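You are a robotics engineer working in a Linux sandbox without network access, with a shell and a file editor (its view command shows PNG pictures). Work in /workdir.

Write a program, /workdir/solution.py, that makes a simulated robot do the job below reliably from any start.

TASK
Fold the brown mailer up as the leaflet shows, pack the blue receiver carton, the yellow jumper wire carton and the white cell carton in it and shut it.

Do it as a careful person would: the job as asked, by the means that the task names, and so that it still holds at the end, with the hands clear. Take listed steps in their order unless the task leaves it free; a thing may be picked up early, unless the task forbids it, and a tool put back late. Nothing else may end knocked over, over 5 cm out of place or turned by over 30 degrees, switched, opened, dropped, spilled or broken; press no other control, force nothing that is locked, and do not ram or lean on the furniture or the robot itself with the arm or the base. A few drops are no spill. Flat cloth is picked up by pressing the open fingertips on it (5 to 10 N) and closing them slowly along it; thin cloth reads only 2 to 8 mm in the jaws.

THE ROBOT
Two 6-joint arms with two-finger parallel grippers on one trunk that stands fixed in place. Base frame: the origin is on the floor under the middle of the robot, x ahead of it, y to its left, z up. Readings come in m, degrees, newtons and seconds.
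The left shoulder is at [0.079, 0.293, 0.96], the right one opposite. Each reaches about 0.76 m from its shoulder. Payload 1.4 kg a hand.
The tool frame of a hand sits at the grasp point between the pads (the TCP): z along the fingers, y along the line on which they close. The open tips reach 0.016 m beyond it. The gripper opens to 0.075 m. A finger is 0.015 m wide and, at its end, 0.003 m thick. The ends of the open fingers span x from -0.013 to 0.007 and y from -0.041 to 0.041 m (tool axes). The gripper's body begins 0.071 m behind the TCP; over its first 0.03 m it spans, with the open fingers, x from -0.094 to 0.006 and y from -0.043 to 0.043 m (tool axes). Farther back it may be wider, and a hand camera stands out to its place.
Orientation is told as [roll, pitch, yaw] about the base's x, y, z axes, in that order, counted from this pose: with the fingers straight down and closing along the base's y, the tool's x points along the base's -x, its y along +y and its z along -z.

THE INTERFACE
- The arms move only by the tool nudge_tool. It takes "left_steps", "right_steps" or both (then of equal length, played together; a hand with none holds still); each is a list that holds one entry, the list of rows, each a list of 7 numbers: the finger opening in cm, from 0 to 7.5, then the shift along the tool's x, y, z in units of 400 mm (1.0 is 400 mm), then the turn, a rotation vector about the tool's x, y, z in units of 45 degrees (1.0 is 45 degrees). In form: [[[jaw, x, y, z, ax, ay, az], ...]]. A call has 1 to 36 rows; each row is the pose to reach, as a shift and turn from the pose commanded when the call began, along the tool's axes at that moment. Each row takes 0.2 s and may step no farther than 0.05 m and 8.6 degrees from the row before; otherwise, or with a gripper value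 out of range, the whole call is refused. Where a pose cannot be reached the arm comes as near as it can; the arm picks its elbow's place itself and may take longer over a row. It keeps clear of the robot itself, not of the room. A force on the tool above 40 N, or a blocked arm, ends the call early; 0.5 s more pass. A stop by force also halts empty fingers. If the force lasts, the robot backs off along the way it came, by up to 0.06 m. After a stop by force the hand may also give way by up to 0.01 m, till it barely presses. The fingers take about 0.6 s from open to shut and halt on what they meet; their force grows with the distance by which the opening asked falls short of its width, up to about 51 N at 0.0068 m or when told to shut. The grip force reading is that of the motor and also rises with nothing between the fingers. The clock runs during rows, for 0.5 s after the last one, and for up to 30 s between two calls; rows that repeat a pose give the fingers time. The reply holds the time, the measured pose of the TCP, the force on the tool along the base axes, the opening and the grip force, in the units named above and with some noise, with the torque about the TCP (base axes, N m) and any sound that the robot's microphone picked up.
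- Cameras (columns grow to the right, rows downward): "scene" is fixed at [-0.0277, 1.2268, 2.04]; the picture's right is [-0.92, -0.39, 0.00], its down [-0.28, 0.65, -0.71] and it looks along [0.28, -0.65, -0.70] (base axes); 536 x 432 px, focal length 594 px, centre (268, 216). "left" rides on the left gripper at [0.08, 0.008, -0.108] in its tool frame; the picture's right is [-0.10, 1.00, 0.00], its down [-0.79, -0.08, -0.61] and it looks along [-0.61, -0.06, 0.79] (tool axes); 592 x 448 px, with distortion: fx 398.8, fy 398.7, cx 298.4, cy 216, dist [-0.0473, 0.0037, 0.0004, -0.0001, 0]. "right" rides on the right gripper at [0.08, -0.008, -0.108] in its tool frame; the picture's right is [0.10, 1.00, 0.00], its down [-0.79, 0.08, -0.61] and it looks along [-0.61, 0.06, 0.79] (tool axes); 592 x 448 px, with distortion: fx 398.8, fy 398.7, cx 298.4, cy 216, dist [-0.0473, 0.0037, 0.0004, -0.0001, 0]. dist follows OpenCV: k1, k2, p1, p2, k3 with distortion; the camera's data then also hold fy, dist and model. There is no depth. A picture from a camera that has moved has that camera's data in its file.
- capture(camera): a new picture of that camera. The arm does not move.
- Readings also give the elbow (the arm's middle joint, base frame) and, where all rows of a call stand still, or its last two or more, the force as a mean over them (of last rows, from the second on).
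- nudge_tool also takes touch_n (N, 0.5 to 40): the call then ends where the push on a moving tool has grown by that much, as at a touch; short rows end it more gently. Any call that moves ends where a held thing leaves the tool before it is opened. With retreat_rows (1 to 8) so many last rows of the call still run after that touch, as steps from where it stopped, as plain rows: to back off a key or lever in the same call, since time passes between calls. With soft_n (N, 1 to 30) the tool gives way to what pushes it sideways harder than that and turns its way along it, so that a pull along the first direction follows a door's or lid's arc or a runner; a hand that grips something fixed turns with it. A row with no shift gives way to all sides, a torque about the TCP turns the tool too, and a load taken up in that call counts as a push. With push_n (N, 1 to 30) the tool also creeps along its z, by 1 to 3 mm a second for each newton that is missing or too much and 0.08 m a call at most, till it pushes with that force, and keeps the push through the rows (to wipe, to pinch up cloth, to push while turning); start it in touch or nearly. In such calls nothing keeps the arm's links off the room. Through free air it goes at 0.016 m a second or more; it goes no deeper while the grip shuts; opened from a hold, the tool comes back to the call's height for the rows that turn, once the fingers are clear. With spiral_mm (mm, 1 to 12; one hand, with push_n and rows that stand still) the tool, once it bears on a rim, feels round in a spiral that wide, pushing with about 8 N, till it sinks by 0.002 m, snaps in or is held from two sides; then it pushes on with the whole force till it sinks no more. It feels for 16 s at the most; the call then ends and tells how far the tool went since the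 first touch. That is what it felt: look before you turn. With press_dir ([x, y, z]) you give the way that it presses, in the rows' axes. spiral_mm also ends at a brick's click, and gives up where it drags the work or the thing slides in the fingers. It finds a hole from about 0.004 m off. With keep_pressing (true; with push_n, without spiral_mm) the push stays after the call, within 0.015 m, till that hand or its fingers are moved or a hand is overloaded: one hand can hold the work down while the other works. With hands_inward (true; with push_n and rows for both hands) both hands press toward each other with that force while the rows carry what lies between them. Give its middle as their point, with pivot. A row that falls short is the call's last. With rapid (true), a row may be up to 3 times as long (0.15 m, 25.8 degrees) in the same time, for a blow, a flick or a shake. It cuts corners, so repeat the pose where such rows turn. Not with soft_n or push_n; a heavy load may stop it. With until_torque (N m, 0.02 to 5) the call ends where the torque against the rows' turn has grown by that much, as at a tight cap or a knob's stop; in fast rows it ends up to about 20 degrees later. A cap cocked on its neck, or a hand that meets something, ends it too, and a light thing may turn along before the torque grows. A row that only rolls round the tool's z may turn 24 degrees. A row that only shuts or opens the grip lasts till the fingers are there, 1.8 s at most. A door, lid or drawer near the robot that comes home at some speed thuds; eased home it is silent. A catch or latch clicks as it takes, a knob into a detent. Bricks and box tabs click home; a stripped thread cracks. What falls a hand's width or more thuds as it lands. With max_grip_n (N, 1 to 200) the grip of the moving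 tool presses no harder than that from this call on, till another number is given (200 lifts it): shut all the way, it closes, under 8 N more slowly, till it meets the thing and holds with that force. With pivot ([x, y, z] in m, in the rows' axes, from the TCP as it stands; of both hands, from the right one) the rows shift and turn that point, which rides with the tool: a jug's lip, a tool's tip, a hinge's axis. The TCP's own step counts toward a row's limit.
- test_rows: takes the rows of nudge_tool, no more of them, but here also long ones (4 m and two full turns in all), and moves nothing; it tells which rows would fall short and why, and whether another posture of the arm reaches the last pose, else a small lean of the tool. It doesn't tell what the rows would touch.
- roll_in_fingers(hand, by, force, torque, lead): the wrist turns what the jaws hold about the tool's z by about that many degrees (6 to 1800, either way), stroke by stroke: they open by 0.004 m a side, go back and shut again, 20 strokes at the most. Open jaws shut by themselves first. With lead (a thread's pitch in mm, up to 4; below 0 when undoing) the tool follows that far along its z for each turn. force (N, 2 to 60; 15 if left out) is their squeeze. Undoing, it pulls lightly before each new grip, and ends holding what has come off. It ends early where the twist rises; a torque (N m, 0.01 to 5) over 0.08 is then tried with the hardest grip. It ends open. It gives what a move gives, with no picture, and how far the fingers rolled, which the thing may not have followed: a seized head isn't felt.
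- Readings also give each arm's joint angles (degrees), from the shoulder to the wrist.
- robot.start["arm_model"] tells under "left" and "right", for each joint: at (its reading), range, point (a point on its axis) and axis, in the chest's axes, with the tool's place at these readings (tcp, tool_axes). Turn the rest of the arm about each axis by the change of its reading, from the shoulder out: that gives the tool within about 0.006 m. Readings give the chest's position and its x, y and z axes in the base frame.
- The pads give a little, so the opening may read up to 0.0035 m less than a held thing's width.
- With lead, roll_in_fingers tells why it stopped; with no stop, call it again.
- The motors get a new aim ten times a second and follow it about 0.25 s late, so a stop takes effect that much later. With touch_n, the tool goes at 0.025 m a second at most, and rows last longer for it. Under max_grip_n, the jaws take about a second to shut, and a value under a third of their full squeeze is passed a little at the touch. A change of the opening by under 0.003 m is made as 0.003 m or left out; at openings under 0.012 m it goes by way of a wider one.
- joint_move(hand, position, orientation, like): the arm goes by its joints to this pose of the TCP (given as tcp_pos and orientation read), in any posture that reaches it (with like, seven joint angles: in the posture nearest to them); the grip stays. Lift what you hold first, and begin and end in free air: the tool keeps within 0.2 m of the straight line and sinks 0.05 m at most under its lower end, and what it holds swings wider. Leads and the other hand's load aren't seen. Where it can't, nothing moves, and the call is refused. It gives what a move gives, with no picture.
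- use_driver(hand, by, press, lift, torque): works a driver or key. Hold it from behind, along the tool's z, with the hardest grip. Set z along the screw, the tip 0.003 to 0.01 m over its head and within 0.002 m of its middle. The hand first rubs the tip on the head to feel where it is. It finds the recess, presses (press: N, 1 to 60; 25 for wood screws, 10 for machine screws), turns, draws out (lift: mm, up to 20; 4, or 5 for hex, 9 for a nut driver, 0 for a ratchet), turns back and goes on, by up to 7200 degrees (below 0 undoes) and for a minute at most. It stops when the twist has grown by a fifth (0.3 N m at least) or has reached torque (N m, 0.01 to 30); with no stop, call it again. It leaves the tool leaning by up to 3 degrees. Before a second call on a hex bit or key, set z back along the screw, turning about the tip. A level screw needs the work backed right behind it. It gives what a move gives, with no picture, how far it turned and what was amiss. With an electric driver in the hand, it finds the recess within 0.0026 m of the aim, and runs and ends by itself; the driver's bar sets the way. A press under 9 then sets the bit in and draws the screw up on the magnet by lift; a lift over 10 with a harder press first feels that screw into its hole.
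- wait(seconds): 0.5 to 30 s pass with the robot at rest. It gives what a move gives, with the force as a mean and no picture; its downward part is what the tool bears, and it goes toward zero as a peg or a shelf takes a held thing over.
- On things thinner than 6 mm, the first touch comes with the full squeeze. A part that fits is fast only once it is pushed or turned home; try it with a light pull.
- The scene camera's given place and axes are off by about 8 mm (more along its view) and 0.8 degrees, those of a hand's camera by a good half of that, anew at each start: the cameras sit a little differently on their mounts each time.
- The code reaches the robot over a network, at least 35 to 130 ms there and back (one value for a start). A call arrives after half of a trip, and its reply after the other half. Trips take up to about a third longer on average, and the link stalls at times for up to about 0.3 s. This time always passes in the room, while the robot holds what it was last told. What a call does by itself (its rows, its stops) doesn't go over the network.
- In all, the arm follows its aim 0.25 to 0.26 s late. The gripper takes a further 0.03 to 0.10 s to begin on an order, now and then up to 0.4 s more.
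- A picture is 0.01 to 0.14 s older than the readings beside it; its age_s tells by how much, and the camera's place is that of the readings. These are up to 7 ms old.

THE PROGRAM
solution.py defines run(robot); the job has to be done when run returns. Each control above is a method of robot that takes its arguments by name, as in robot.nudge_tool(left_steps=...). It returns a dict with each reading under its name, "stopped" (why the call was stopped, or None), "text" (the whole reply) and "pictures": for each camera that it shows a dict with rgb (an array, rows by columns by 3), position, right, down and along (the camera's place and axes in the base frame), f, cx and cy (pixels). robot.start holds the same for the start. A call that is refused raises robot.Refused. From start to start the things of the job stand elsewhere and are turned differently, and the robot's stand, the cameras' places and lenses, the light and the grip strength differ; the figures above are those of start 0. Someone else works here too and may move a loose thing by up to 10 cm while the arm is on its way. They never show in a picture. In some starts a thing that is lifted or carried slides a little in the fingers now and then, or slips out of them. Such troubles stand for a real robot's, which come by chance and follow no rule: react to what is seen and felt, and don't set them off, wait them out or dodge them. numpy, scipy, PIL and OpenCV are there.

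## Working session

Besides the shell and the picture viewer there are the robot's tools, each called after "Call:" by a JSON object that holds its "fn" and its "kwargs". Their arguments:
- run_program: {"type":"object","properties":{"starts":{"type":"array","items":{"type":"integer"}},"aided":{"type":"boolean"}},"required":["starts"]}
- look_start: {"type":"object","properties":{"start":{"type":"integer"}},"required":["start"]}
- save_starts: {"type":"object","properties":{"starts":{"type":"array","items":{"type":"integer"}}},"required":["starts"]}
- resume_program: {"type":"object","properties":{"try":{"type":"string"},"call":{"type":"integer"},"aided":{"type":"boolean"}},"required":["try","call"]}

Start 0 reads:
time_s: 0.0
left_tcp_pos: [0.3555, 0.1751, 0.9503]
left_orientation: [-0.4, -0.7, -0.7]
left_contact_force: [0.7, 1.0, 0.9]
left_ft_torque: [-0.01, 0.0, 0.0]
left_grip_width: 0.0749
left_grip_force: 0.0
left_joint angles: [20.2, 19.2, 0.0, 88.7, 71.3, 89.9, 19.6]
left_elbow: [0.1599, 0.2631, 1.2091]
right_tcp_pos: [0.2734, -0.4465, 1.0072]
right_orientation: [-0.1, 0.8, -0.7]
right_contact_force: [-0.8, -0.4, 0.5]
right_ft_torque: [0.05, 0.0, 0.0]
right_grip_width: 0.0749
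right_grip_force: 0.0
right_joint angles: [-29.4, 6.1, 0.0, 92.0, 82.4, 90.5, -28.7]
right_elbow: [0.1022, -0.3239, 1.222]
chest position: [0.0, 0.0, 0.96]
chest axes: [[1.0, -0.0004, 0.0], [0.0004, 1.0, 0.0], [0.0, 0.0, 1.0]]
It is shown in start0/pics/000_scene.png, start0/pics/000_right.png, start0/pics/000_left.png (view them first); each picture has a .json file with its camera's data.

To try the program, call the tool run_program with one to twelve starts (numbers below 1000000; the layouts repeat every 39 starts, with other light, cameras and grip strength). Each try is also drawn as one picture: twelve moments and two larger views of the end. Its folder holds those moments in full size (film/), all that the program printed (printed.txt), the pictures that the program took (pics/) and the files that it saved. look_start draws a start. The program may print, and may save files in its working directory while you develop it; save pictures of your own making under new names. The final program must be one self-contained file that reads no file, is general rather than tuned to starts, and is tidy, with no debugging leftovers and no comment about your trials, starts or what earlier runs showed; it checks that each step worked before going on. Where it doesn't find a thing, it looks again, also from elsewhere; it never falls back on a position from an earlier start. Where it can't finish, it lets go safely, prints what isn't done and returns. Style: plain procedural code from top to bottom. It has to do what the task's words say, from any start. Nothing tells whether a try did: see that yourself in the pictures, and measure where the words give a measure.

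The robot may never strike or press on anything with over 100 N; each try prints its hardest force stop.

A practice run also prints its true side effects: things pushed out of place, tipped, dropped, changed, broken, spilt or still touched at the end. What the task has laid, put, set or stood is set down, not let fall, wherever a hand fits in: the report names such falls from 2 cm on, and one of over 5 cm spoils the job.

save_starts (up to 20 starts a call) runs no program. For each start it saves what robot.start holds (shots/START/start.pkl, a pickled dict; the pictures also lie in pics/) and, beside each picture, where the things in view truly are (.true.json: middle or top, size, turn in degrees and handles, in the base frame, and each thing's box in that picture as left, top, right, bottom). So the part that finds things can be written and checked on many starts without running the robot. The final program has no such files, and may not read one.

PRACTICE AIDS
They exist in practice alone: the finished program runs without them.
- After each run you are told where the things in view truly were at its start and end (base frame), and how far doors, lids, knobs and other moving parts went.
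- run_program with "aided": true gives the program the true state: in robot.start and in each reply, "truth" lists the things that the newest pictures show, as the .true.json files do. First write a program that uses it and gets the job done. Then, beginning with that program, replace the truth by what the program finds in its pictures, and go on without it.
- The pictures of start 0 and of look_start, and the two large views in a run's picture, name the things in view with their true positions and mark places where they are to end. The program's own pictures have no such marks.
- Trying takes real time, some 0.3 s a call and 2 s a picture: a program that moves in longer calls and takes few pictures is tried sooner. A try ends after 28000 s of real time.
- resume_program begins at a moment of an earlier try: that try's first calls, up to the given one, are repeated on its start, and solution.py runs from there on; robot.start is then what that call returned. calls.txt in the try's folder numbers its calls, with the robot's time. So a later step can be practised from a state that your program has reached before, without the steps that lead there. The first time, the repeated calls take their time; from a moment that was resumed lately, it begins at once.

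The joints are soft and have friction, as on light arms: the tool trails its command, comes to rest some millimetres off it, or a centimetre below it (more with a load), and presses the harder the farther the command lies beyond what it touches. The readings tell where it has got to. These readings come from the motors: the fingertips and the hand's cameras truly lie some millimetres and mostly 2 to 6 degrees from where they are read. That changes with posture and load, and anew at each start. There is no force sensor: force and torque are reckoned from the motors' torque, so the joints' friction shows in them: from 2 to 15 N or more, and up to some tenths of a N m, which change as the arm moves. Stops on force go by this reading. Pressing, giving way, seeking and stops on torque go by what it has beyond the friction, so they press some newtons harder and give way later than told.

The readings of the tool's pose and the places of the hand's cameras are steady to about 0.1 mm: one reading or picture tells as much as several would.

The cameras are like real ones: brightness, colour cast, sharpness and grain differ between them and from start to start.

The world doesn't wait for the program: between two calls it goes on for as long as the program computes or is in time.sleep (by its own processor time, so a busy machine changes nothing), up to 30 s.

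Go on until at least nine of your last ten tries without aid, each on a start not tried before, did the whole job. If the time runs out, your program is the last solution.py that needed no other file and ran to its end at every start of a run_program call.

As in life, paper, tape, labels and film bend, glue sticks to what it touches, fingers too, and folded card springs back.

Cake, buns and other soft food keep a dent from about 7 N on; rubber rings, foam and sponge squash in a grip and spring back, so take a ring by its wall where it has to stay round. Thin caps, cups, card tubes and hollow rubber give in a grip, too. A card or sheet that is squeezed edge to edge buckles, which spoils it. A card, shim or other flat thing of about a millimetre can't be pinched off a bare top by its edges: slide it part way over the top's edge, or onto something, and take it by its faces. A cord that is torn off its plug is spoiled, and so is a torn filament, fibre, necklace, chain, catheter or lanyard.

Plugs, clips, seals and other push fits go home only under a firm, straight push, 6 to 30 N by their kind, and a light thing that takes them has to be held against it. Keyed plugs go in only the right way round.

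```bash
cd /workdir; ls -laR . | head -50; nproc; free -g; python3 --version; pip list 2>/dev/null | head -50
```

```text
.:
total 16
drwxr-xr-x  4 agent agent 4096 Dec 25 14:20 .
drwxr-xr-x 22 root  root  4096 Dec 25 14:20 ..
drwxr-xr-x  2 agent agent 4096 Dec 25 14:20 pics
drwxr-xr-x  3 agent agent 4096 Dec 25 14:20 start0

./pics:
total 8
drwxr-xr-x 2 agent agent 4096 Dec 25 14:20 .
drwxr-xr-x 4 agent agent 4096 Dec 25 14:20 ..

./start0:
total 12
drwxr-xr-x 3 agent agent 4096 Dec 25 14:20 .
drwxr-xr-x 4 agent agent 4096 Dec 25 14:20 ..
drwxr-xr-x 2 agent agent 4096 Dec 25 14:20 pics

./start0/pics:
total 1116
drwxr-xr-x 2 agent agent   4096 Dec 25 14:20 .
drwxr-xr-x 3 agent agent   4096 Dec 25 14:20 ..
-rw-r--r-- 1 agent agent    279 Jan  1  1970 000_left.json
-rw-r--r-- 1 agent agent 379002 Jan  1  1970 000_left.png
-rw-r--r-- 1 agent agent    278 Jan  1  1970 000_right.json
-rw-r--r-- 1 agent agent 364807 Jan  1  1970 000_right.png
-rw-r--r-- 1 agent agent    198 Jan  1  1970 000_scene.json
-rw-r--r-- 1 agent agent 372581 Jan  1  1970 000_scene.png
2
               total        used        free      shared  buff/cache   available
Mem:               3           0           3           0           0           3
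Swap:              0           0           0
Python 3.13.15
```

View /workdir/start0/pics/000_scene.png

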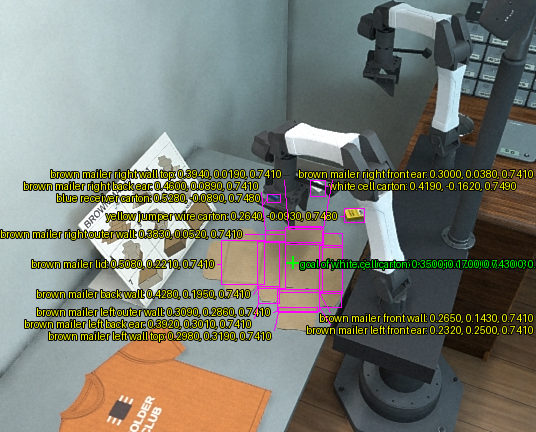

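View /workdir/start0/pics/000_right.png

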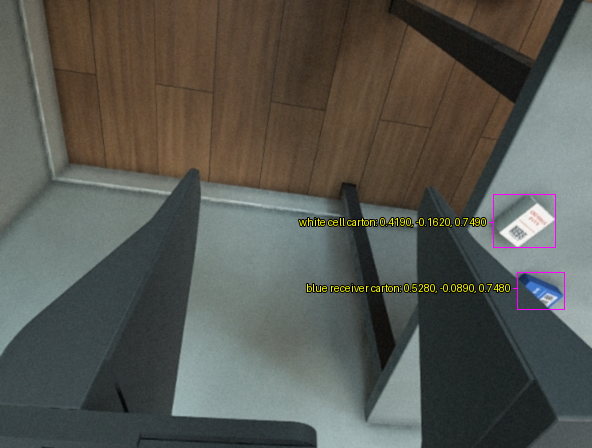

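View /workdir/start0/pics/000_left.png

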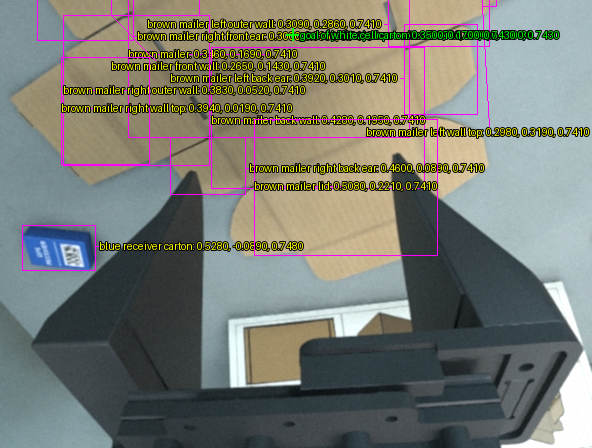

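Call:
{"fn": "save_starts", "kwargs": {"starts": [0,1,2,3,4,5,6,7,8,9,10,11,12,13,14,15,16,17,18,19]}}

```text
shots/0: start.pkl, pics/000_scene.true.json, pics/000_right.true.json, pics/000_left.true.json
shots/1: start.pkl, pics/000_scene.true.json, pics/000_right.true.json, pics/000_left.true.json
shots/2: start.pkl, pics/000_scene.true.json, pics/000_right.true.json, pics/000_left.true.json
shots/3: start.pkl, pics/000_scene.true.json, pics/000_right.true.json, pics/000_left.true.json
shots/4: start.pkl, pics/000_scene.true.json, pics/000_right.true.json, pics/000_left.true.json
shots/5: start.pkl, pics/000_scene.true.json, pics/000_right.true.json, pics/000_left.true.json
shots/6: start.pkl, pics/000_scene.true.json, pics/000_right.true.json, pics/000_left.true.json
shots/7: start.pkl, pics/000_scene.true.json, pics/000_right.true.json, pics/000_left.true.json
shots/8: start.pkl, pics/000_scene.true.json, pics/000_right.true.json, pics/000_left.true.json
shots/9: start.pkl, pics/000_scene.true.json, pics/000_right.true.json, pics/000_left.true.json
shots/10: start.pkl, pics/000_scene.true.json, pics/000_right.true.json, pics/000_left.true.json
shots/11: start.pkl, pics/000_scene.true.json, pics/000_right.true.json, pics/000_left.true.json
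shots/12: start.pkl, pics/000_scene.true.json, pics/000_right.true.json, pics/000_left.true.json
shots/13: start.pkl, pics/000_scene.true.json, pics/000_right.true.json, pics/000_left.true.json
shots/14: start.pkl, pics/000_scene.true.json, pics/000_right.true.json, pics/000_left.true.json
shots/15: start.pkl, pics/000_scene.true.json, pics/000_right.true.json, pics/000_left.true.json
shots/16: start.pkl, pics/000_scene.true.json, pics/000_right.true.json, pics/000_left.true.json
shots/17: start.pkl, pics/000_scene.true.json, pics/000_right.true.json, pics/000_left.true.json
shots/18: start.pkl, pics/000_scene.true.json, pics/000_right.true.json, pics/000_left.true.json
shots/19: start.pkl, pics/000_scene.true.json, pics/000_right.true.json, pics/000_left.true.json
```

```bash
cd /workdir; cat start0/pics/*.json; echo; python3 -c "
import numpy, scipy, cv2, PIL; print(numpy.__version__, scipy.__version__, cv2.__version__, PIL.__version__)"; python3 -c "import matplotlib" ; python3 -c "import mujoco"
```

```text
{"position": [0.2758, 0.1844, 1.0569], "right": [0.1103, 0.9939, -0.0048], "down": [0.7781, -0.0832, 0.6226], "along": [0.6184, -0.0723, -0.7825], "f": 398.8, "cx": 298.4, "cy": 216.0, "fy": 398.7, "dist": [-0.0473, 0.0037, 0.0004, -0.0001, 0], "model": "radial", "age_s": 0.124}{"position": [0.1948, -0.4529, 1.1162], "right": [-0.084, 0.9965, -0.0009], "down": [0.7958, 0.0677, 0.6018], "along": [0.5998, 0.0499, -0.7986], "f": 398.8, "cx": 298.4, "cy": 216.0, "fy": 398.7, "dist": [-0.0473, 0.0037, 0.0004, -0.0001, 0], "model": "radial", "age_s": 0.105}{"position": [-0.0277, 1.2268, 2.04], "right": [-0.9189, -0.3945, 0.0], "down": [-0.2774, 0.6461, -0.7111], "along": [0.2805, -0.6534, -0.7031], "f": 593.5, "cx": 268.0, "cy": 216.0, "age_s": 0.127}
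2.3.5 1.16.1 4.12.0 12.3.0Traceback (most recent call last):
  File "<string>", line 1, in <module>
    import matplotlib
ModuleNotFoundError: No module named 'matplotlib'
```

```bash
cd /workdir; ls shots/0 shots/0/pics; cat shots/0/pics/000_scene.true.json; echo; python3 -c "
import pickle
d=pickle.load(open('shots/0/start.pkl','rb'))
for k,v in d.items():
    if k=='pictures':
        for c,p in v.items(): print(c,{a:(b if a!='rgb' else b.shape) for a,b in p.items()})
    else: print(k,repr(v))
"
```

```text
shots/0:
pics
start.pkl

shots/0/pics:
000_left.json
000_left.png
000_left.true.json
000_right.json
000_right.png
000_right.true.json
000_scene.json
000_scene.png
000_scene.true.json
{"time_s": 0.0, "things": [{"name": "brown mailer", "centre": [0.346, 0.169, 0.741], "size": [0.181, 0.108, 0.003], "yaw": -72.0, "tilt": 0, "foot_top_z": [0.74, 0.743], "box": [279, 242, 322, 292]}, {"name": "blue receiver carton", "centre": [0.528, -0.089, 0.748], "size": [0.042, 0.062, 0.017], "yaw": 163.0, "tilt": 0, "foot_top_z": [0.74, 0.757], "box": [267, 194, 280, 202]}, {"name": "brown mailer inside", "top": [0.35, 0.17, 0.743], "size": [0.137, 0.081], "yaw": -72.0}, {"name": "yellow jumper wire carton", "centre": [0.264, -0.093, 0.748], "size": [0.038, 0.07, 0.016], "yaw": -56.0, "tilt": 0, "foot_top_z": [0.74, 0.756], "box": [344, 208, 364, 222]}, {"name": "white cell carton", "centre": [0.419, -0.162, 0.749], "size": [0.036, 0.05, 0.018], "yaw": 62.0, "tilt": 0, "foot_top_z": [0.74, 0.758], "box": [310, 180, 325, 196]}, {"name": "brown mailer back wall", "centre": [0.428, 0.195, 0.741], "moves": "turns", "axis": [0.3, -0.95, 0.0], "pivot": [0.397, 0.186, 0.741], "now": -0.0, "shut_open": [90.0, 0.0], "box": [257, 241, 285, 288]}, {"name": "brown mailer front wall", "centre":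 [0.265, 0.143, 0.741], "moves": "turns", "axis": [-0.3, 0.95, 0.0], "pivot": [0.295, 0.153, 0.741], "now": 0.0, "shut_open": [90.0, 0.0], "box": [319, 245, 342, 293]}, {"name": "brown mailer left outer wall", "centre": [0.309, 0.286, 0.741], "moves": "turns", "axis": [0.95, 0.3, 0.0], "pivot": [0.319, 0.256, 0.741], "now": -0.0, "shut_open": [90.0, 0.0], "box": [277, 289, 319, 311]}, {"name": "brown mailer left back ear", "centre": [0.392, 0.301, 0.741], "handles": [[0.383, 0.317, 0.741]], "moves": "turns", "axis": [0.95, 0.3, 0.0], "pivot": [0.402, 0.279, 0.741], "now": 0.0, "shut_open": [90.0, 0.0], "box": [258, 286, 279, 303]}, {"name": "brown mailer right outer wall", "centre": [0.383, 0.052, 0.741], "moves": "turns", "axis": [-0.95, -0.3, 0.0], "pivot": [0.374, 0.083, 0.741], "now": -0.0, "shut_open": [90.0, 0.0], "box": [285, 227, 323, 244]}, {"name": "brown mailer right back ear", "centre": [0.46, 0.089, 0.741], "handles": [[0.462, 0.07, 0.741]], "moves": "turns", "axis": [-0.95, -0.3, 0.0], "pivot": [0.455, 0.112, 0.741], "now": 0.0, "shut_open": [90.0, 0.0], "box": [265, 230, 285, 242]}, {"name": "brown mailer left front ear", "centre": [0.232, 0.25, 0.741], "handles": [[0.23, 0.268, 0.741]], "moves": "turns", "axis": [0.95, 0.3, 0.0], "pivot": [0.237, 0.226, 0.741], "now": -0.0, "shut_open": [90.0, 0.0], "box": [319, 291, 341, 307]}, {"name": "brown mailer right front ear", "centre": [0.3, 0.038, 0.741], "handles": [[0.309, 0.022, 0.741]], "moves": "turns", "axis": [-0.95, -0.3, 0.0], "pivot": [0.29, 0.06, 0.741], "now": -0.0, "shut_open": [90.0, 0.0], "box": [322, 233, 342, 247]}, {"name": "brown mailer left wall top", "centre": [0.298, 0.319, 0.741], "moves": "turns", "axis": [0.95, 0.3, 0.0], "pivot": [0.299, 0.316, 0.741], "now": 0.0, "shut_open": [90.0, 0.0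], "box": [278, 307, 317, 312]}, {"name": "brown mailer lid", "centre": [0.508, 0.221, 0.741], "moves": "turns", "axis": [0.3, -0.95, 0.0], "pivot": [0.458, 0.205, 0.741], "now": -0.0, "shut_open": [90.0, 0.0], "box": [221, 240, 264, 284]}, {"name": "brown mailer right wall top", "centre": [0.394, 0.019, 0.741], "moves": "turns", "axis": [-0.95, -0.3, 0.0], "pivot": [0.393, 0.023, 0.741], "now": 0.0, "shut_open": [90.0, 0.0], "box": [288, 226, 321, 229]}]}
stopped None
text 'time_s: 0.0\nleft_tcp_pos: [0.3555, 0.1751, 0.9503]\nleft_orientation: [-0.4, -0.7, -0.7]\nleft_contact_force: [0.7, 1.0, 0.9]\nleft_ft_torque: [-0.01, 0.0, 0.0]\nleft_grip_width: 0.0749\nleft_grip_force: 0.0\nleft_joint angles: [20.2, 19.2, 0.0, 88.7, 71.3, 89.9, 19.6]\nleft_elbow: [0.1599, 0.2631, 1.2091]\nright_tcp_pos: [0.2734, -0.4465, 1.0072]\nright_orientation: [-0.1, 0.8, -0.7]\nright_contact_force: [-0.8, -0.4, 0.5]\nright_ft_torque: [0.05, 0.0, 0.0]\nright_grip_width: 0.0749\nright_grip_force: 0.0\nright_joint angles: [-29.4, 6.1, 0.0, 92.0, 82.4, 90.5, -28.7]\nright_elbow: [0.1022, -0.3239, 1.222]\nchest position: [0.0, 0.0, 0.96]\nchest axes: [[1.0, -0.0004, 0.0], [0.0004, 1.0, 0.0], [0.0, 0.0, 1.0]]'
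time_s 0.0
left_tcp_pos [0.3555, 0.1751, 0.9503]
left_orientation [-0.4, -0.7, -0.7]
left_contact_force [0.7, 1.0, 0.9]
left_ft_torque [-0.01, 0.0, 0.0]
left_grip_width 0.0749
left_grip_force 0.0
left_joint angles [20.2, 19.2, 0.0, 88.7, 71.3, 89.9, 19.6]
left_elbow [0.1599, 0.2631, 1.2091]
right_tcp_pos [0.2734, -0.4465, 1.0072]
right_orientation [-0.1, 0.8, -0.7]
right_contact_force [-0.8, -0.4, 0.5]
right_ft_torque [0.05, 0.0, 0.0]
right_grip_width 0.0749
right_grip_force 0.0
right_joint angles [-29.4, 6.1, 0.0, 92.0, 82.4, 90.5, -28.7]
right_elbow [0.1022, -0.3239, 1.222]
chest position [0.0, 0.0, 0.96]
chest axes [[1.0, -0.0004, 0.0], [0.0004, 1.0, 0.0], [0.0, 0.0, 1.0]]
scene {'position': array([-0.0277,  1.2268,  2.04  ]), 'right': array([-0.9189, -0.3945,  0.    ]), 'down': array([-0.2774,  0.6461, -0.7111]), 'along': array([ 0.2805, -0.6534, -0.7031]), 'f': 593.5, 'cx': 268.0, 'cy': 216.0, 'age_s': 0.127, 'rgb': (432, 536, 3)}
right {'position': array([ 0.1948, -0.4529,  1.1162]), 'right': array([-8.400e-02,  9.965e-01, -9.000e-04]), 'down': array([0.7958, 0.0677, 0.6018]), 'along': array([ 0.5998,  0.0499, -0.7986]), 'f': 398.8, 'cx': 298.4, 'cy': 216.0, 'fy': 398.7, 'dist': array([-0.0473,  0.0037,  0.0004, -0.0001,  0.    ]), 'model': 'radial', 'age_s': 0.105, 'rgb': (448, 592, 3)}
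left {'position': array([0.2758, 0.1844, 1.0569]), 'right': array([ 0.1103,  0.9939, -0.0048]), 'down': array([ 0.7781, -0.0832,  0.6226]), 'along': array([ 0.6184, -0.0723, -0.7825]), 'f': 398.8, 'cx': 298.4, 'cy': 216.0, 'fy': 398.7, 'dist': array([-0.0473,  0.0037,  0.0004, -0.0001,  0.    ]), 'model': 'radial', 'age_s': 0.124, 'rgb': (448, 592, 3)}
arm_model {'left': {'at': [20.22, 19.21, 0.0, 88.69, 71.31, 89.88, 19.55], 'range': [[-148.0, 173.0], [-88.0, 118.0], [0.0, 0.0], [2.0, 175.0], [-88.0, 88.0], [2.0, 178.0], [-118.0, 118.0]], 'point': [[0.06, 0.3, -0.0409], [0.0788, 0.2931, 0.0], [0.0788, 0.2931, 0.0], [0.1603, 0.263, 0.2493], [0.3964, 0.1761, 0.2311], [0.4344, 0.1621, 0.1577], [0.3978, 0.1755, 0.1218]], 'axis': [[0.0, 0.0, -1.0], [0.3456, 0.9384, 0.0], [0.0, 0.0, 0.0], [0.3456, 0.9384, 0.0], [0.3456, 0.9384, 0.0], [0.9383, -0.3456, 0.0139], [-0.0123, 0.0068, 0.9999]], 'slides': [False, False, False, False, False, False, False], 'tcp': [0.3554, 0.1752, -0.0097], 'tool_axes': [[-0.9999, 0.0116, -0.0124], [0.0116, 0.9999, -0.0066], [0.0123, -0.0068, -0.9999]]}, 'right': {'at': [-29.44, 6.14, 0.0, 92.05, 82.42, 90.49, -28.73], 'range': [[-148.0, 173.0], [-88.0, 118.0], [0.0, 0.0], [2.0, 175.0], [-88.0, 88.0], [2.0, 178.0], [-118.0, 118.0]], 'point': [[0.06, -0.3, -0.0409], [0.0774, -0.3098, 0.0], [0.0774, -0.3098, 0.0], [0.102, -0.3237, 0.2625], [0.3206, -0.4471, 0.287], [0.3543, -0.4661, 0.2126], [0.3195, -0.4468, 0.1777]], 'axis': [[0.0, 0.0, 1.0], [0.4915, 0.8709, 0.0], [0.0, 0.0, 0.0], [0.4915, 0.8709, 0.0], [0.4915, 0.8709, 0.0], [-0.8709, 0.4914, 0.0105], [-0.0134, -0.0023, -0.9999]], 'slides': [False, False, False, False, False, False, False], 'tcp': [0.2737, -0.4465, 0.0473], 'tool_axes': [[-0.9998, 0.0123, 0.0134], [0.0123, 0.9999, -0.0025], [-0.0134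, -0.0023, -0.9999]]}}
```

```bash
cd /workdir; mkdir -p v; python3 -c "
from PIL import Image
for g in range(4):
    W=Image.new('RGB',(536*3,432*2))
    for i in range(6):
        s=g*6+i
        if s>=20: break
        W.paste(Image.open(f'shots/{s}/pics/000_scene.png'),((i%3)*536,(i//3)*432))
    W.save(f'v/scenes{g}.png')
"
```

```text
(no output)
```

View /workdir/v/scenes0.png

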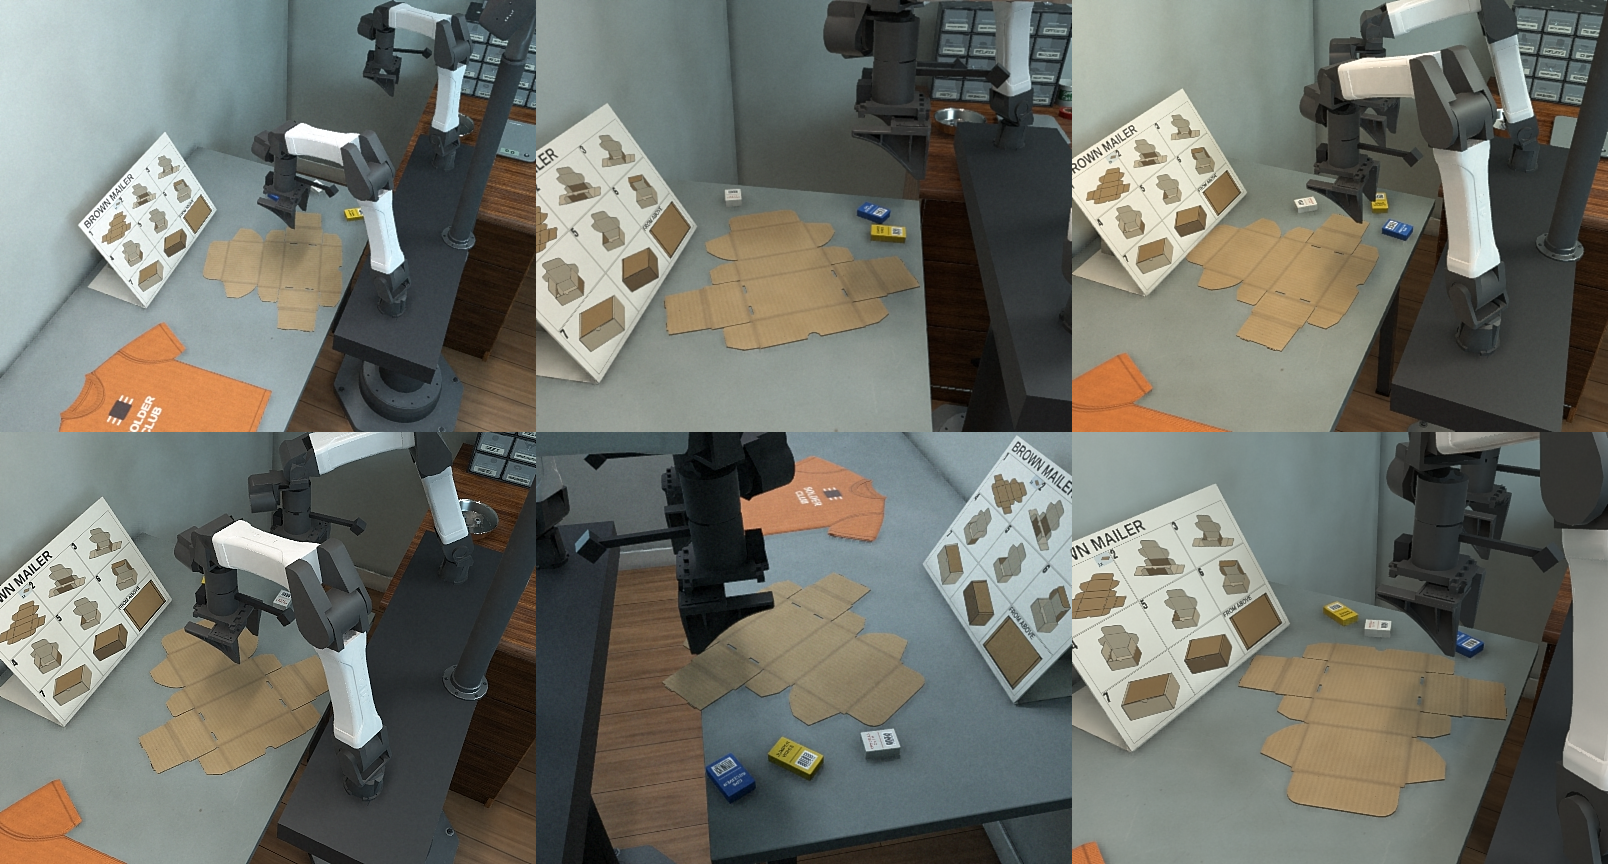

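View /workdir/v/scenes1.png

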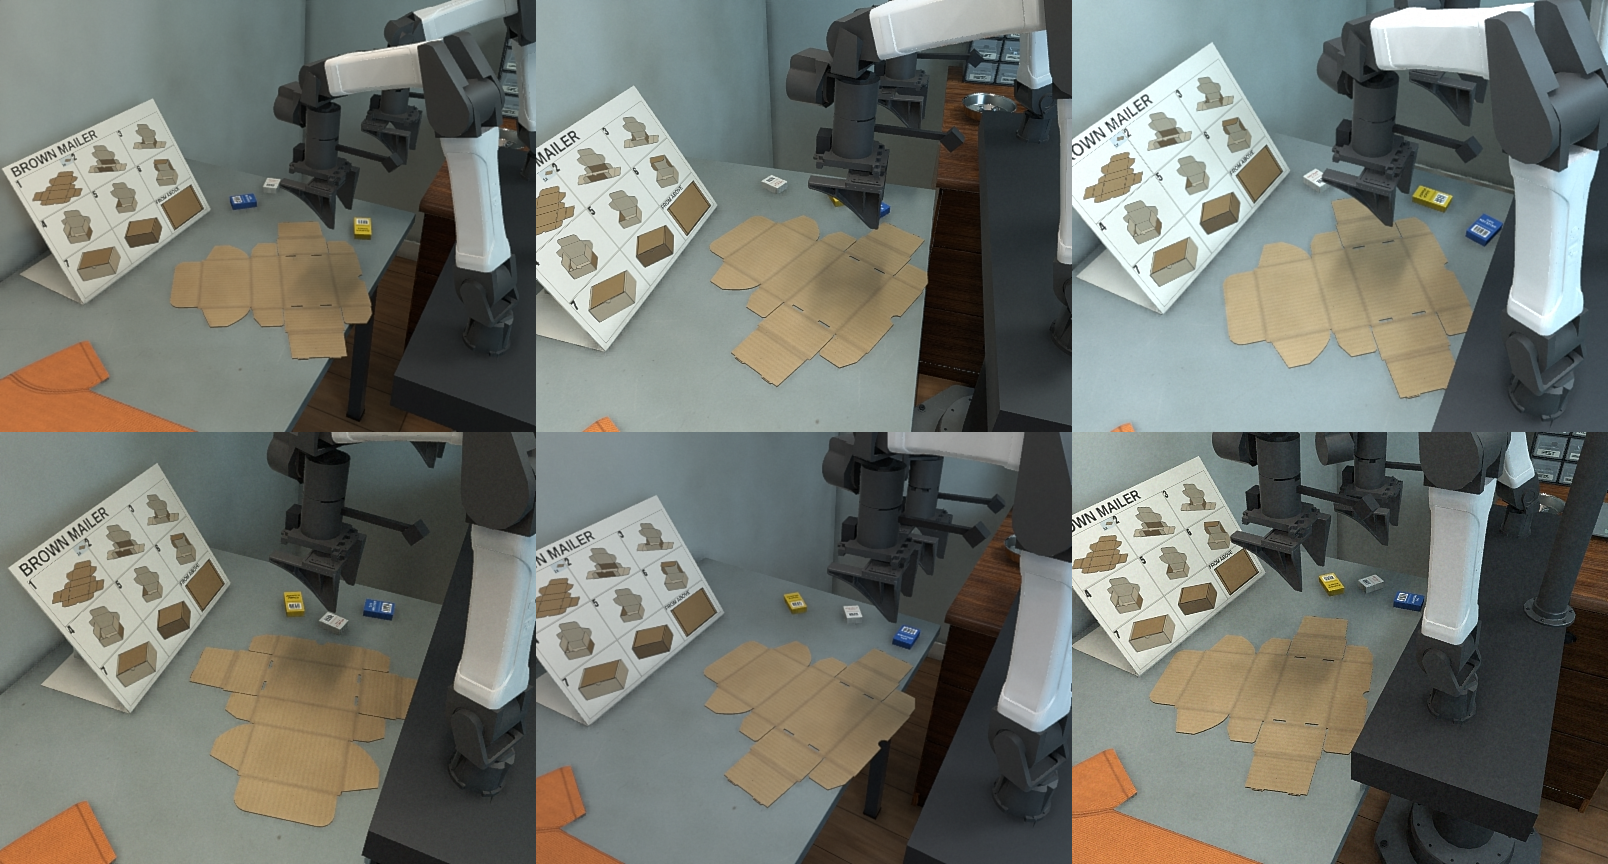

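Call:
{"fn": "save_starts", "kwargs": {"starts": [20,21,22,23,24,25,26,27,28,29,30,31,32,33,34,35,36,37,38]}}

```text
shots/20: start.pkl, pics/000_scene.true.json, pics/000_right.true.json, pics/000_left.true.json
shots/21: start.pkl, pics/000_scene.true.json, pics/000_right.true.json, pics/000_left.true.json
shots/22: start.pkl, pics/000_scene.true.json, pics/000_right.true.json, pics/000_left.true.json
shots/23: start.pkl, pics/000_scene.true.json, pics/000_right.true.json, pics/000_left.true.json
shots/24: start.pkl, pics/000_scene.true.json, pics/000_right.true.json, pics/000_left.true.json
shots/25: start.pkl, pics/000_scene.true.json, pics/000_right.true.json, pics/000_left.true.json
shots/26: start.pkl, pics/000_scene.true.json, pics/000_right.true.json, pics/000_left.true.json
shots/27: start.pkl, pics/000_scene.true.json, pics/000_right.true.json, pics/000_left.true.json
shots/28: start.pkl, pics/000_scene.true.json, pics/000_right.true.json, pics/000_left.true.json
shots/29: start.pkl, pics/000_scene.true.json, pics/000_right.true.json, pics/000_left.true.json
shots/30: start.pkl, pics/000_scene.true.json, pics/000_right.true.json, pics/000_left.true.json
shots/31: start.pkl, pics/000_scene.true.json, pics/000_right.true.json, pics/000_left.true.json
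shots/32: start.pkl, pics/000_scene.true.json, pics/000_right.true.json, pics/000_left.true.json
shots/33: start.pkl, pics/000_scene.true.json, pics/000_right.true.json, pics/000_left.true.json
shots/34: start.pkl, pics/000_scene.true.json, pics/000_right.true.json, pics/000_left.true.json
shots/35: start.pkl, pics/000_scene.true.json, pics/000_right.true.json, pics/000_left.true.json
shots/36: start.pkl, pics/000_scene.true.json, pics/000_right.true.json, pics/000_left.true.json
shots/37: start.pkl, pics/000_scene.true.json, pics/000_right.true.json, pics/000_left.true.json
shots/38: start.pkl, pics/000_scene.true.json, pics/000_right.true.json, pics/000_left.true.json
```

```bash
cd /workdir; cat > summ.py <<'E'
import json,glob,pickle,numpy as np
for s in range(39):
    T={}
    for c in ['scene','left','right']:
        try:
            for t in json.load(open(f'shots/{s}/pics/000_{c}.true.json'))['things']: T[t['name']]=t
        except FileNotFoundError: pass
    d=pickle.load(open(f'shots/{s}/start.pkl','rb'))
    m=T.get('brown mailer'); 
    b=T.get('brown mailer back wall')
    dirv=np.array(b['centre'])-np.array(m['centre'])
    print(s,m['centre'],m['size'],m['yaw'],'lid dir %.0f'%np.degrees(np.arctan2(dirv[1],dirv[0])),T['brown mailer inside']['size'],'|',' '.join(f"{n[0]}{T[n]['centre'][:2]}{T[n]['size']}{T[n]['yaw']}" for n in T if 'carton' in n), d['chest position'])
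    for n in T:
        if 'mailer' not in n and 'carton' not in n: print('   ',n,T[n])
E
python3 summ.py
```

```text
0 [0.346, 0.169, 0.741] [0.181, 0.108, 0.003] -72.0 lid dir 18 [0.137, 0.081] | b[0.528, -0.089][0.042, 0.062, 0.017]163.0 y[0.264, -0.093][0.038, 0.07, 0.016]-56.0 w[0.419, -0.162][0.036, 0.05, 0.018]62.0 [0.0, 0.0, 0.96]
1 [0.479, 0.162, 0.741] [0.181, 0.108, 0.003] -154.0 lid dir -65 [0.137, 0.081] | b[0.353, -0.124][0.042, 0.062, 0.017]-116.0 y[0.319, -0.046][0.038, 0.07, 0.016]-89.0 w[0.675, -0.135][0.036, 0.05, 0.018]18.0 [-0.0001, -0.0001, 0.9599]
2 [0.432, 0.118, 0.741] [0.181, 0.108, 0.003] -93.0 lid dir -3 [0.137, 0.081] | b[0.301, -0.089][0.042, 0.062, 0.017]82.0 y[0.376, -0.183][0.038, 0.07, 0.016]23.0 w[0.542, -0.108][0.036, 0.05, 0.018]130.0 [0.0001, -0.0, 0.9598]
3 [0.361, 0.19, 0.741] [0.181, 0.108, 0.003] -123.0 lid dir -34 [0.137, 0.081] | b[0.285, -0.14][0.042, 0.062, 0.017]-12.0 y[0.605, -0.128][0.038, 0.07, 0.016]-73.0 w[0.42, -0.143][0.036, 0.05, 0.018]1.0 [0.0001, -0.0001, 0.96]
4 [0.445, 0.165, 0.741] [0.181, 0.108, 0.003] -142.0 lid dir -52 [0.137, 0.081] | b[0.335, -0.152][0.042, 0.062, 0.017]-153.0 y[0.429, -0.136][0.038, 0.07, 0.016]48.0 w[0.553, -0.133][0.036, 0.05, 0.018]88.0 [-0.0001, 0.0, 0.9601]
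5 [0.434, -0.049, 0.741] [0.181, 0.108, 0.003] 15.0 lid dir 105 [0.137, 0.081] | b[0.327, -0.236][0.042, 0.062, 0.017]-110.0 y[0.587, -0.237][0.038, 0.07, 0.016]64.0 w[0.493, -0.215][0.036, 0.05, 0.018]-70.0 [0.0, -0.0001, 0.9601]
6 [0.426, 0.15, 0.741] [0.181, 0.108, 0.003] -60.0 lid dir 30 [0.137, 0.081] | b[0.699, -0.058][0.042, 0.062, 0.017]132.0 y[0.389, -0.077][0.038, 0.07, 0.016]21.0 w[0.673, -0.163][0.036, 0.05, 0.018]-166.0 [0.0, -0.0001, 0.9602]
7 [0.398, 0.17, 0.741] [0.181, 0.108, 0.003] -115.0 lid dir -25 [0.137, 0.081] | b[0.376, -0.078][0.042, 0.062, 0.017]147.0 y[0.465, -0.124][0.038, 0.07, 0.016]33.0 w[0.617, -0.127][0.036, 0.05, 0.018]66.0 [-0.0, -0.0001, 0.9601]
8 [0.325, 0.103, 0.741] [0.181, 0.108, 0.003] -52.0 lid dir 38 [0.137, 0.081] | b[0.2, -0.078][0.042, 0.062, 0.017]163.0 y[0.316, -0.124][0.038, 0.07, 0.016]-95.0 w[0.55, -0.083][0.036, 0.05, 0.018]-110.0 [0.0001, -0.0, 0.9601]
9 [0.342, 0.131, 0.741] [0.181, 0.108, 0.003] 12.0 lid dir 102 [0.137, 0.081] | b[0.287, -0.127][0.042, 0.062, 0.017]-81.0 y[0.462, -0.069][0.038, 0.07, 0.016]-151.0 w[0.36, -0.04][0.036, 0.05, 0.018]79.0 [-0.0001, 0.0, 0.9601]
10 [0.39, 0.177, 0.741] [0.181, 0.108, 0.003] -100.0 lid dir -10 [0.137, 0.081] | b[0.351, -0.116][0.042, 0.062, 0.017]-1.0 y[0.637, -0.116][0.038, 0.07, 0.016]-132.0 w[0.493, -0.138][0.036, 0.05, 0.018]-144.0 [0.0, -0.0, 0.9599]
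11 [0.33, 0.248, 0.741] [0.181, 0.108, 0.003] -75.0 lid dir 15 [0.137, 0.081] | b[0.238, -0.09][0.042, 0.062, 0.017]95.0 y[0.428, -0.086][0.038, 0.07, 0.016]46.0 w[0.342, -0.123][0.036, 0.05, 0.018]144.0 [0.0, 0.0, 0.9599]
12 [0.456, 0.081, 0.741] [0.181, 0.108, 0.003] -66.0 lid dir 24 [0.137, 0.081] | b[0.471, -0.203][0.042, 0.062, 0.017]117.0 y[0.624, -0.142][0.038, 0.07, 0.016]-103.0 w[0.742, -0.035][0.036, 0.05, 0.018]88.0 [-0.0001, 0.0, 0.96]
13 [0.426, 0.113, 0.741] [0.181, 0.108, 0.003] -101.0 lid dir -11 [0.137, 0.081] | b[0.313, -0.247][0.042, 0.062, 0.017]-74.0 y[0.401, -0.191][0.038, 0.07, 0.016]-33.0 w[0.533, -0.146][0.036, 0.05, 0.018]-80.0 [0.0, -0.0001, 0.96]
14 [0.461, 0.131, 0.741] [0.181, 0.108, 0.003] -64.0 lid dir 26 [0.137, 0.081] | b[0.37, -0.072][0.042, 0.062, 0.017]-121.0 y[0.376, -0.158][0.038, 0.07, 0.016]55.0 w[0.508, -0.149][0.036, 0.05, 0.018]51.0 [-0.0001, 0.0, 0.96]
15 [0.421, 0.1, 0.741] [0.181, 0.108, 0.003] -114.0 lid dir -23 [0.137, 0.081] | b[0.51, -0.243][0.042, 0.062, 0.017]113.0 y[0.36, -0.244][0.038, 0.07, 0.016]133.0 w[0.453, -0.159][0.036, 0.05, 0.018]177.0 [-0.0, 0.0001, 0.9599]
16 [0.453, 0.102, 0.741] [0.181, 0.108, 0.003] -12.0 lid dir 77 [0.137, 0.081] | b[0.434, -0.113][0.042, 0.062, 0.017]30.0 y[0.551, -0.148][0.038, 0.07, 0.016]18.0 w[0.302, -0.062][0.036, 0.05, 0.018]143.0 [0.0, 0.0001, 0.96]
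17 [0.371, 0.094, 0.741] [0.181, 0.108, 0.003] -28.0 lid dir 62 [0.137, 0.081] | b[0.306, -0.109][0.042, 0.062, 0.017]-163.0 y[0.63, -0.095][0.038, 0.07, 0.016]175.0 w[0.508, -0.099][0.036, 0.05, 0.018]155.0 [-0.0001, -0.0, 0.9602]
18 [0.5, 0.179, 0.741] [0.181, 0.108, 0.003] 177.0 lid dir -93 [0.137, 0.081] | b[0.289, -0.176][0.042, 0.062, 0.017]48.0 y[0.346, -0.081][0.038, 0.07, 0.016]-59.0 w[0.585, -0.161][0.036, 0.05, 0.018]119.0 [0.0001, 0.0001, 0.9599]
19 [0.426, 0.142, 0.741] [0.181, 0.108, 0.003] -40.0 lid dir 51 [0.137, 0.081] | b[0.402, -0.057][0.042, 0.062, 0.017]145.0 y[0.742, -0.156][0.038, 0.07, 0.016]-54.0 w[0.551, -0.126][0.036, 0.05, 0.018]36.0 [0.0, 0.0001, 0.9602]
20 [0.449, 0.19, 0.741] [0.181, 0.108, 0.003] -66.0 lid dir 24 [0.137, 0.081] | b[0.443, -0.068][0.042, 0.062, 0.017]-128.0 y[0.573, -0.125][0.038, 0.07, 0.016]29.0 w[0.711, -0.025][0.036, 0.05, 0.018]-67.0 [-0.0001, -0.0001, 0.96]
    wing nut {'name': 'wing nut', 'centre': [0.18, -0.602, 0.784], 'size': [0.038, 0.012, 0.019], 'yaw': 180.0, 'tilt': 0, 'foot_top_z': [0.774, 0.793]}
    steel parts dish {'name': 'steel parts dish', 'centre': [0.18, -0.62, 0.781], 'size': [0.15, 0.146, 0.042], 'yaw': 180.0, 'tilt': 0, 'foot_top_z': [0.76, 0.802]}
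21 [0.405, 0.147, 0.741] [0.181, 0.108, 0.003] -102.0 lid dir -11 [0.137, 0.081] | b[0.476, -0.077][0.042, 0.062, 0.017]-8.0 y[0.603, -0.146][0.038, 0.07, 0.016]-170.0 w[0.695, -0.034][0.036, 0.05, 0.018]-34.0 [0.0001, -0.0, 0.96]
22 [0.376, 0.183, 0.741] [0.181, 0.108, 0.003] -97.0 lid dir -7 [0.137, 0.081] | b[0.588, -0.065][0.042, 0.062, 0.017]168.0 y[0.331, -0.19][0.038, 0.07, 0.016]135.0 w[0.516, -0.095][0.036, 0.05, 0.018]149.0 [0.0001, 0.0, 0.9601]
23 [0.333, 0.169, 0.741] [0.181, 0.108, 0.003] -124.0 lid dir -34 [0.137, 0.081] | b[0.285, -0.104][0.042, 0.062, 0.017]-149.0 y[0.588, -0.089][0.038, 0.07, 0.016]57.0 w[0.399, -0.126][0.036, 0.05, 0.018]-55.0 [0.0001, -0.0001, 0.9599]
24 [0.397, 0.077, 0.741] [0.181, 0.108, 0.003] -102.0 lid dir -11 [0.137, 0.081] | b[0.347, -0.183][0.042, 0.062, 0.017]-75.0 y[0.495, -0.159][0.038, 0.07, 0.016]-31.0 w[0.592, -0.132][0.036, 0.05, 0.018]-133.0 [-0.0002, -0.0002, 0.9599]
25 [0.307, 0.201, 0.741] [0.181, 0.108, 0.003] -85.0 lid dir 5 [0.137, 0.081] | b[0.212, -0.045][0.042, 0.062, 0.017]-111.0 y[0.466, -0.095][0.038, 0.07, 0.016]-65.0 w[0.333, -0.093][0.036, 0.05, 0.018]0.0 [0.0001, -0.0001, 0.9599]
26 [0.362, 0.183, 0.741] [0.181, 0.108, 0.003] -62.0 lid dir 29 [0.137, 0.081] | b[0.549, -0.139][0.042, 0.062, 0.017]-88.0 y[0.331, -0.04][0.038, 0.07, 0.016]100.0 w[0.395, -0.124][0.036, 0.05, 0.018]104.0 [-0.0, -0.0001, 0.96]
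27 [0.393, 0.112, 0.741] [0.181, 0.108, 0.003] -105.0 lid dir -15 [0.137, 0.081] | b[0.307, -0.191][0.042, 0.062, 0.017]139.0 y[0.616, -0.177][0.038, 0.07, 0.016]140.0 w[0.508, -0.129][0.036, 0.05, 0.018]57.0 [0.0002, -0.0001, 0.9601]
28 [0.477, 0.227, 0.741] [0.181, 0.108, 0.003] 14.0 lid dir 104 [0.137, 0.081] | b[0.289, -0.175][0.042, 0.062, 0.017]-139.0 y[0.594, -0.069][0.038, 0.07, 0.016]-173.0 w[0.529, -0.056][0.036, 0.05, 0.018]-164.0 [-0.0001, 0.0, 0.96]
    steel parts dish {'name': 'steel parts dish', 'centre': [0.13, -0.62, 0.781], 'size': [0.15, 0.146, 0.042], 'yaw': 180.0, 'tilt': 0, 'foot_top_z': [0.76, 0.802]}
29 [0.444, 0.202, 0.741] [0.181, 0.108, 0.003] 136.0 lid dir -134 [0.137, 0.081] | b[0.327, -0.177][0.042, 0.062, 0.017]-70.0 y[0.407, -0.099][0.038, 0.07, 0.016]5.0 w[0.527, -0.062][0.036, 0.05, 0.018]-151.0 [-0.0, 0.0001, 0.96]
30 [0.408, 0.075, 0.741] [0.181, 0.108, 0.003] 24.0 lid dir 113 [0.137, 0.081] | b[0.527, -0.198][0.042, 0.062, 0.017]123.0 y[0.37, -0.195][0.038, 0.07, 0.016]71.0 w[0.524, -0.108][0.036, 0.05, 0.018]-141.0 [0.0, 0.0, 0.96]
31 [0.426, 0.211, 0.741] [0.181, 0.108, 0.003] 35.0 lid dir 126 [0.137, 0.081] | b[0.318, -0.034][0.042, 0.062, 0.017]93.0 y[0.399, -0.125][0.038, 0.07, 0.016]-51.0 w[0.486, -0.119][0.036, 0.05, 0.018]3.0 [-0.0, 0.0002, 0.9602]
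32 [0.347, 0.192, 0.741] [0.181, 0.108, 0.003] -117.0 lid dir -27 [0.137, 0.081] | b[0.376, -0.145][0.042, 0.062, 0.017]114.0 y[0.53, -0.135][0.038, 0.07, 0.016]46.0 w[0.593, -0.053][0.036, 0.05, 0.018]124.0 [0.0, -0.0, 0.9599]
33 [0.386, 0.097, 0.741] [0.181, 0.108, 0.003] -27.0 lid dir 63 [0.137, 0.081] | b[0.316, -0.149][0.042, 0.062, 0.017]-125.0 y[0.471, -0.127][0.038, 0.07, 0.016]8.0 w[0.63, -0.096][0.036, 0.05, 0.018]-13.0 [0.0001, 0.0001, 0.96]
34 [0.46, 0.268, 0.741] [0.181, 0.108, 0.003] -42.0 lid dir 47 [0.137, 0.081] | b[0.493, -0.103][0.042, 0.062, 0.017]-109.0 y[0.509, 0.05][0.038, 0.07, 0.016]-167.0 w[0.297, -0.104][0.036, 0.05, 0.018]77.0 [-0.0001, 0.0002, 0.96]
35 [0.348, 0.152, 0.741] [0.181, 0.108, 0.003] -116.0 lid dir -26 [0.137, 0.081] | b[0.457, -0.095][0.042, 0.062, 0.017]84.0 y[0.317, -0.097][0.038, 0.07, 0.016]73.0 w[0.314, -0.166][0.036, 0.05, 0.018]109.0 [0.0002, 0.0001, 0.96]
36 [0.432, 0.184, 0.741] [0.181, 0.108, 0.003] -17.0 lid dir 72 [0.137, 0.081] | b[0.517, -0.032][0.042, 0.062, 0.017]-130.0 y[0.317, -0.008][0.038, 0.07, 0.016]-25.0 w[0.384, -0.201][0.036, 0.05, 0.018]136.0 [0.0001, 0.0002, 0.9602]
37 [0.538, 0.155, 0.741] [0.181, 0.108, 0.003] 36.0 lid dir 126 [0.137, 0.081] | b[0.428, -0.185][0.042, 0.062, 0.017]85.0 y[0.359, -0.086][0.038, 0.07, 0.016]82.0 w[0.568, -0.068][0.036, 0.05, 0.018]-105.0 [-0.0001, -0.0001, 0.9598]
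38 [0.36, 0.259, 0.741] [0.181, 0.108, 0.003] -134.0 lid dir -45 [0.137, 0.081] | b[0.337, -0.15][0.042, 0.062, 0.017]-7.0 y[0.418, -0.121][0.038, 0.07, 0.016]-122.0 w[0.444, -0.029][0.036, 0.05, 0.018]32.0 [0.0002, 0.0001, 0.9601]
```

```bash
cd /workdir; python3 -c "
from PIL import Image
im=Image.open('shots/9/pics/000_scene.png').crop((0,20,260,300)).resize((1040,1120),Image.LANCZOS); im.save('v/leaf.png')
W=Image.new('RGB',(592*3,448*2))
for i,s in enumerate([1,2,5,9,18,29]):
    W.paste(Image.open(f'shots/{s}/pics/000_left.png'),((i%3)*592,(i//3)*448))
W.save('v/lefts.png')
"; cat shots/9/pics/000_left.true.json
```

```text
{"time_s": 0.0, "things": [{"name": "brown mailer", "centre": [0.342, 0.131, 0.741], "size": [0.181, 0.108, 0.003], "yaw": 12.0, "tilt": 0, "foot_top_z": [0.74, 0.743], "box": [179, -23, 378, 185]}, {"name": "blue receiver carton", "centre": [0.287, -0.127, 0.748], "size": [0.042, 0.062, 0.017], "yaw": -81.0, "tilt": 0, "foot_top_z": [0.74, 0.757], "box": [-12, 45, 28, 115]}, {"name": "brown mailer inside", "top": [0.341, 0.135, 0.743], "size": [0.137, 0.081], "yaw": 12.0}, {"name": "yellow jumper wire carton", "centre": [0.462, -0.069, 0.748], "size": [0.038, 0.07, 0.016], "yaw": -151.0, "tilt": 0, "foot_top_z": [0.74, 0.756], "box": [89, 192, 162, 252]}, {"name": "white cell carton", "centre": [0.36, -0.04, 0.749], "size": [0.036, 0.05, 0.018], "yaw": 79.0, "tilt": 0, "foot_top_z": [0.74, 0.758], "box": [78, 106, 138, 165]}, {"name": "brown mailer back wall", "centre": [0.325, 0.214, 0.741], "moves": "turns", "axis": [0.98, 0.2, 0.0], "pivot": [0.331, 0.183, 0.741], "now": -0.0, "shut_open": [90.0, 0.0], "box": [326, -24, 442, 149]}, {"name": "brown mailer left outer wall", "centre": [0.222, 0.106, 0.741], "moves": "turns", "axis": [-0.2, 0.98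, 0.0], "pivot": [0.253, 0.112, 0.741], "now": -0.0, "shut_open": [90.0, 0.0], "box": [168, -24, 235, 1]}, {"name": "brown mailer left back ear", "centre": [0.216, 0.19, 0.741], "handles": [[0.199, 0.183, 0.741]], "moves": "turns", "axis": [-0.2, 0.98, 0.0], "pivot": [0.239, 0.197, 0.741], "now": 0.0, "shut_open": [90.0, 0.0]}, {"name": "brown mailer front wall", "centre": [0.359, 0.047, 0.741], "moves": "turns", "axis": [-0.98, -0.2, 0.0], "pivot": [0.353, 0.078, 0.741], "now": 0.0, "shut_open": [90.0, 0.0], "box": [113, 4, 272, 201]}, {"name": "brown mailer left wall top", "centre": [0.188, 0.099, 0.741], "moves": "turns", "axis": [-0.2, 0.98, 0.0], "pivot": [0.192, 0.099, 0.741], "now": -0.0, "shut_open": [90.0, 0.0]}, {"name": "brown mailer left front ear", "centre": [0.25, 0.026, 0.741], "handles": [[0.232, 0.026, 0.741]], "moves": "turns", "axis": [-0.2, 0.98, 0.0], "pivot": [0.274, 0.028, 0.741], "now": -0.0, "shut_open": [90.0, 0.0], "box": [95, -23, 181, 35]}, {"name": "brown mailer lid", "centre": [0.308, 0.297, 0.741], "moves": "turns", "axis": [0.98, 0.2, 0.0], "pivot": [0.318, 0.245, 0.741], "now": -0.0, "shut_open": [90.0, 0.0], "box": [416, -23, 564, 122]}, {"name": "brown mailer left inner wall", "centre": [0.155, 0.092, 0.741], "handles": [[0.132, 0.087, 0.741]], "moves": "turns", "axis": [-0.2, 0.98, 0.0], "pivot": [0.185, 0.098, 0.741], "now": -0.0, "shut_open": [90.0, 0.0]}, {"name": "brown mailer right back ear", "centre": [0.434, 0.236, 0.741], "handles": [[0.453, 0.235, 0.741]], "moves": "turns", "axis": [0.2, -0.98, 0.0], "pivot": [0.41, 0.233, 0.741], "now": 0.0, "shut_open": [90.0, 0.0], "box": [379, 129, 441, 187]}, {"name": "brown mailer right outer wall", "centre": [0.462, 0.156, 0.741], "moves": "turns", "axis": [0.2, -0.98, 0.0], "pivot": [0.431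, 0.149, 0.741], "now": -0.0, "shut_open": [90.0, 0.0], "box": [273, 152, 391, 229]}, {"name": "brown mailer left lid wing", "centre": [0.207, 0.276, 0.741], "handles": [[0.183, 0.281, 0.741]], "moves": "turns", "axis": [-0.2, 0.98, 0.0], "pivot": [0.23, 0.279, 0.741], "now": 0.0, "shut_open": [90.0, 0.0]}]}
```

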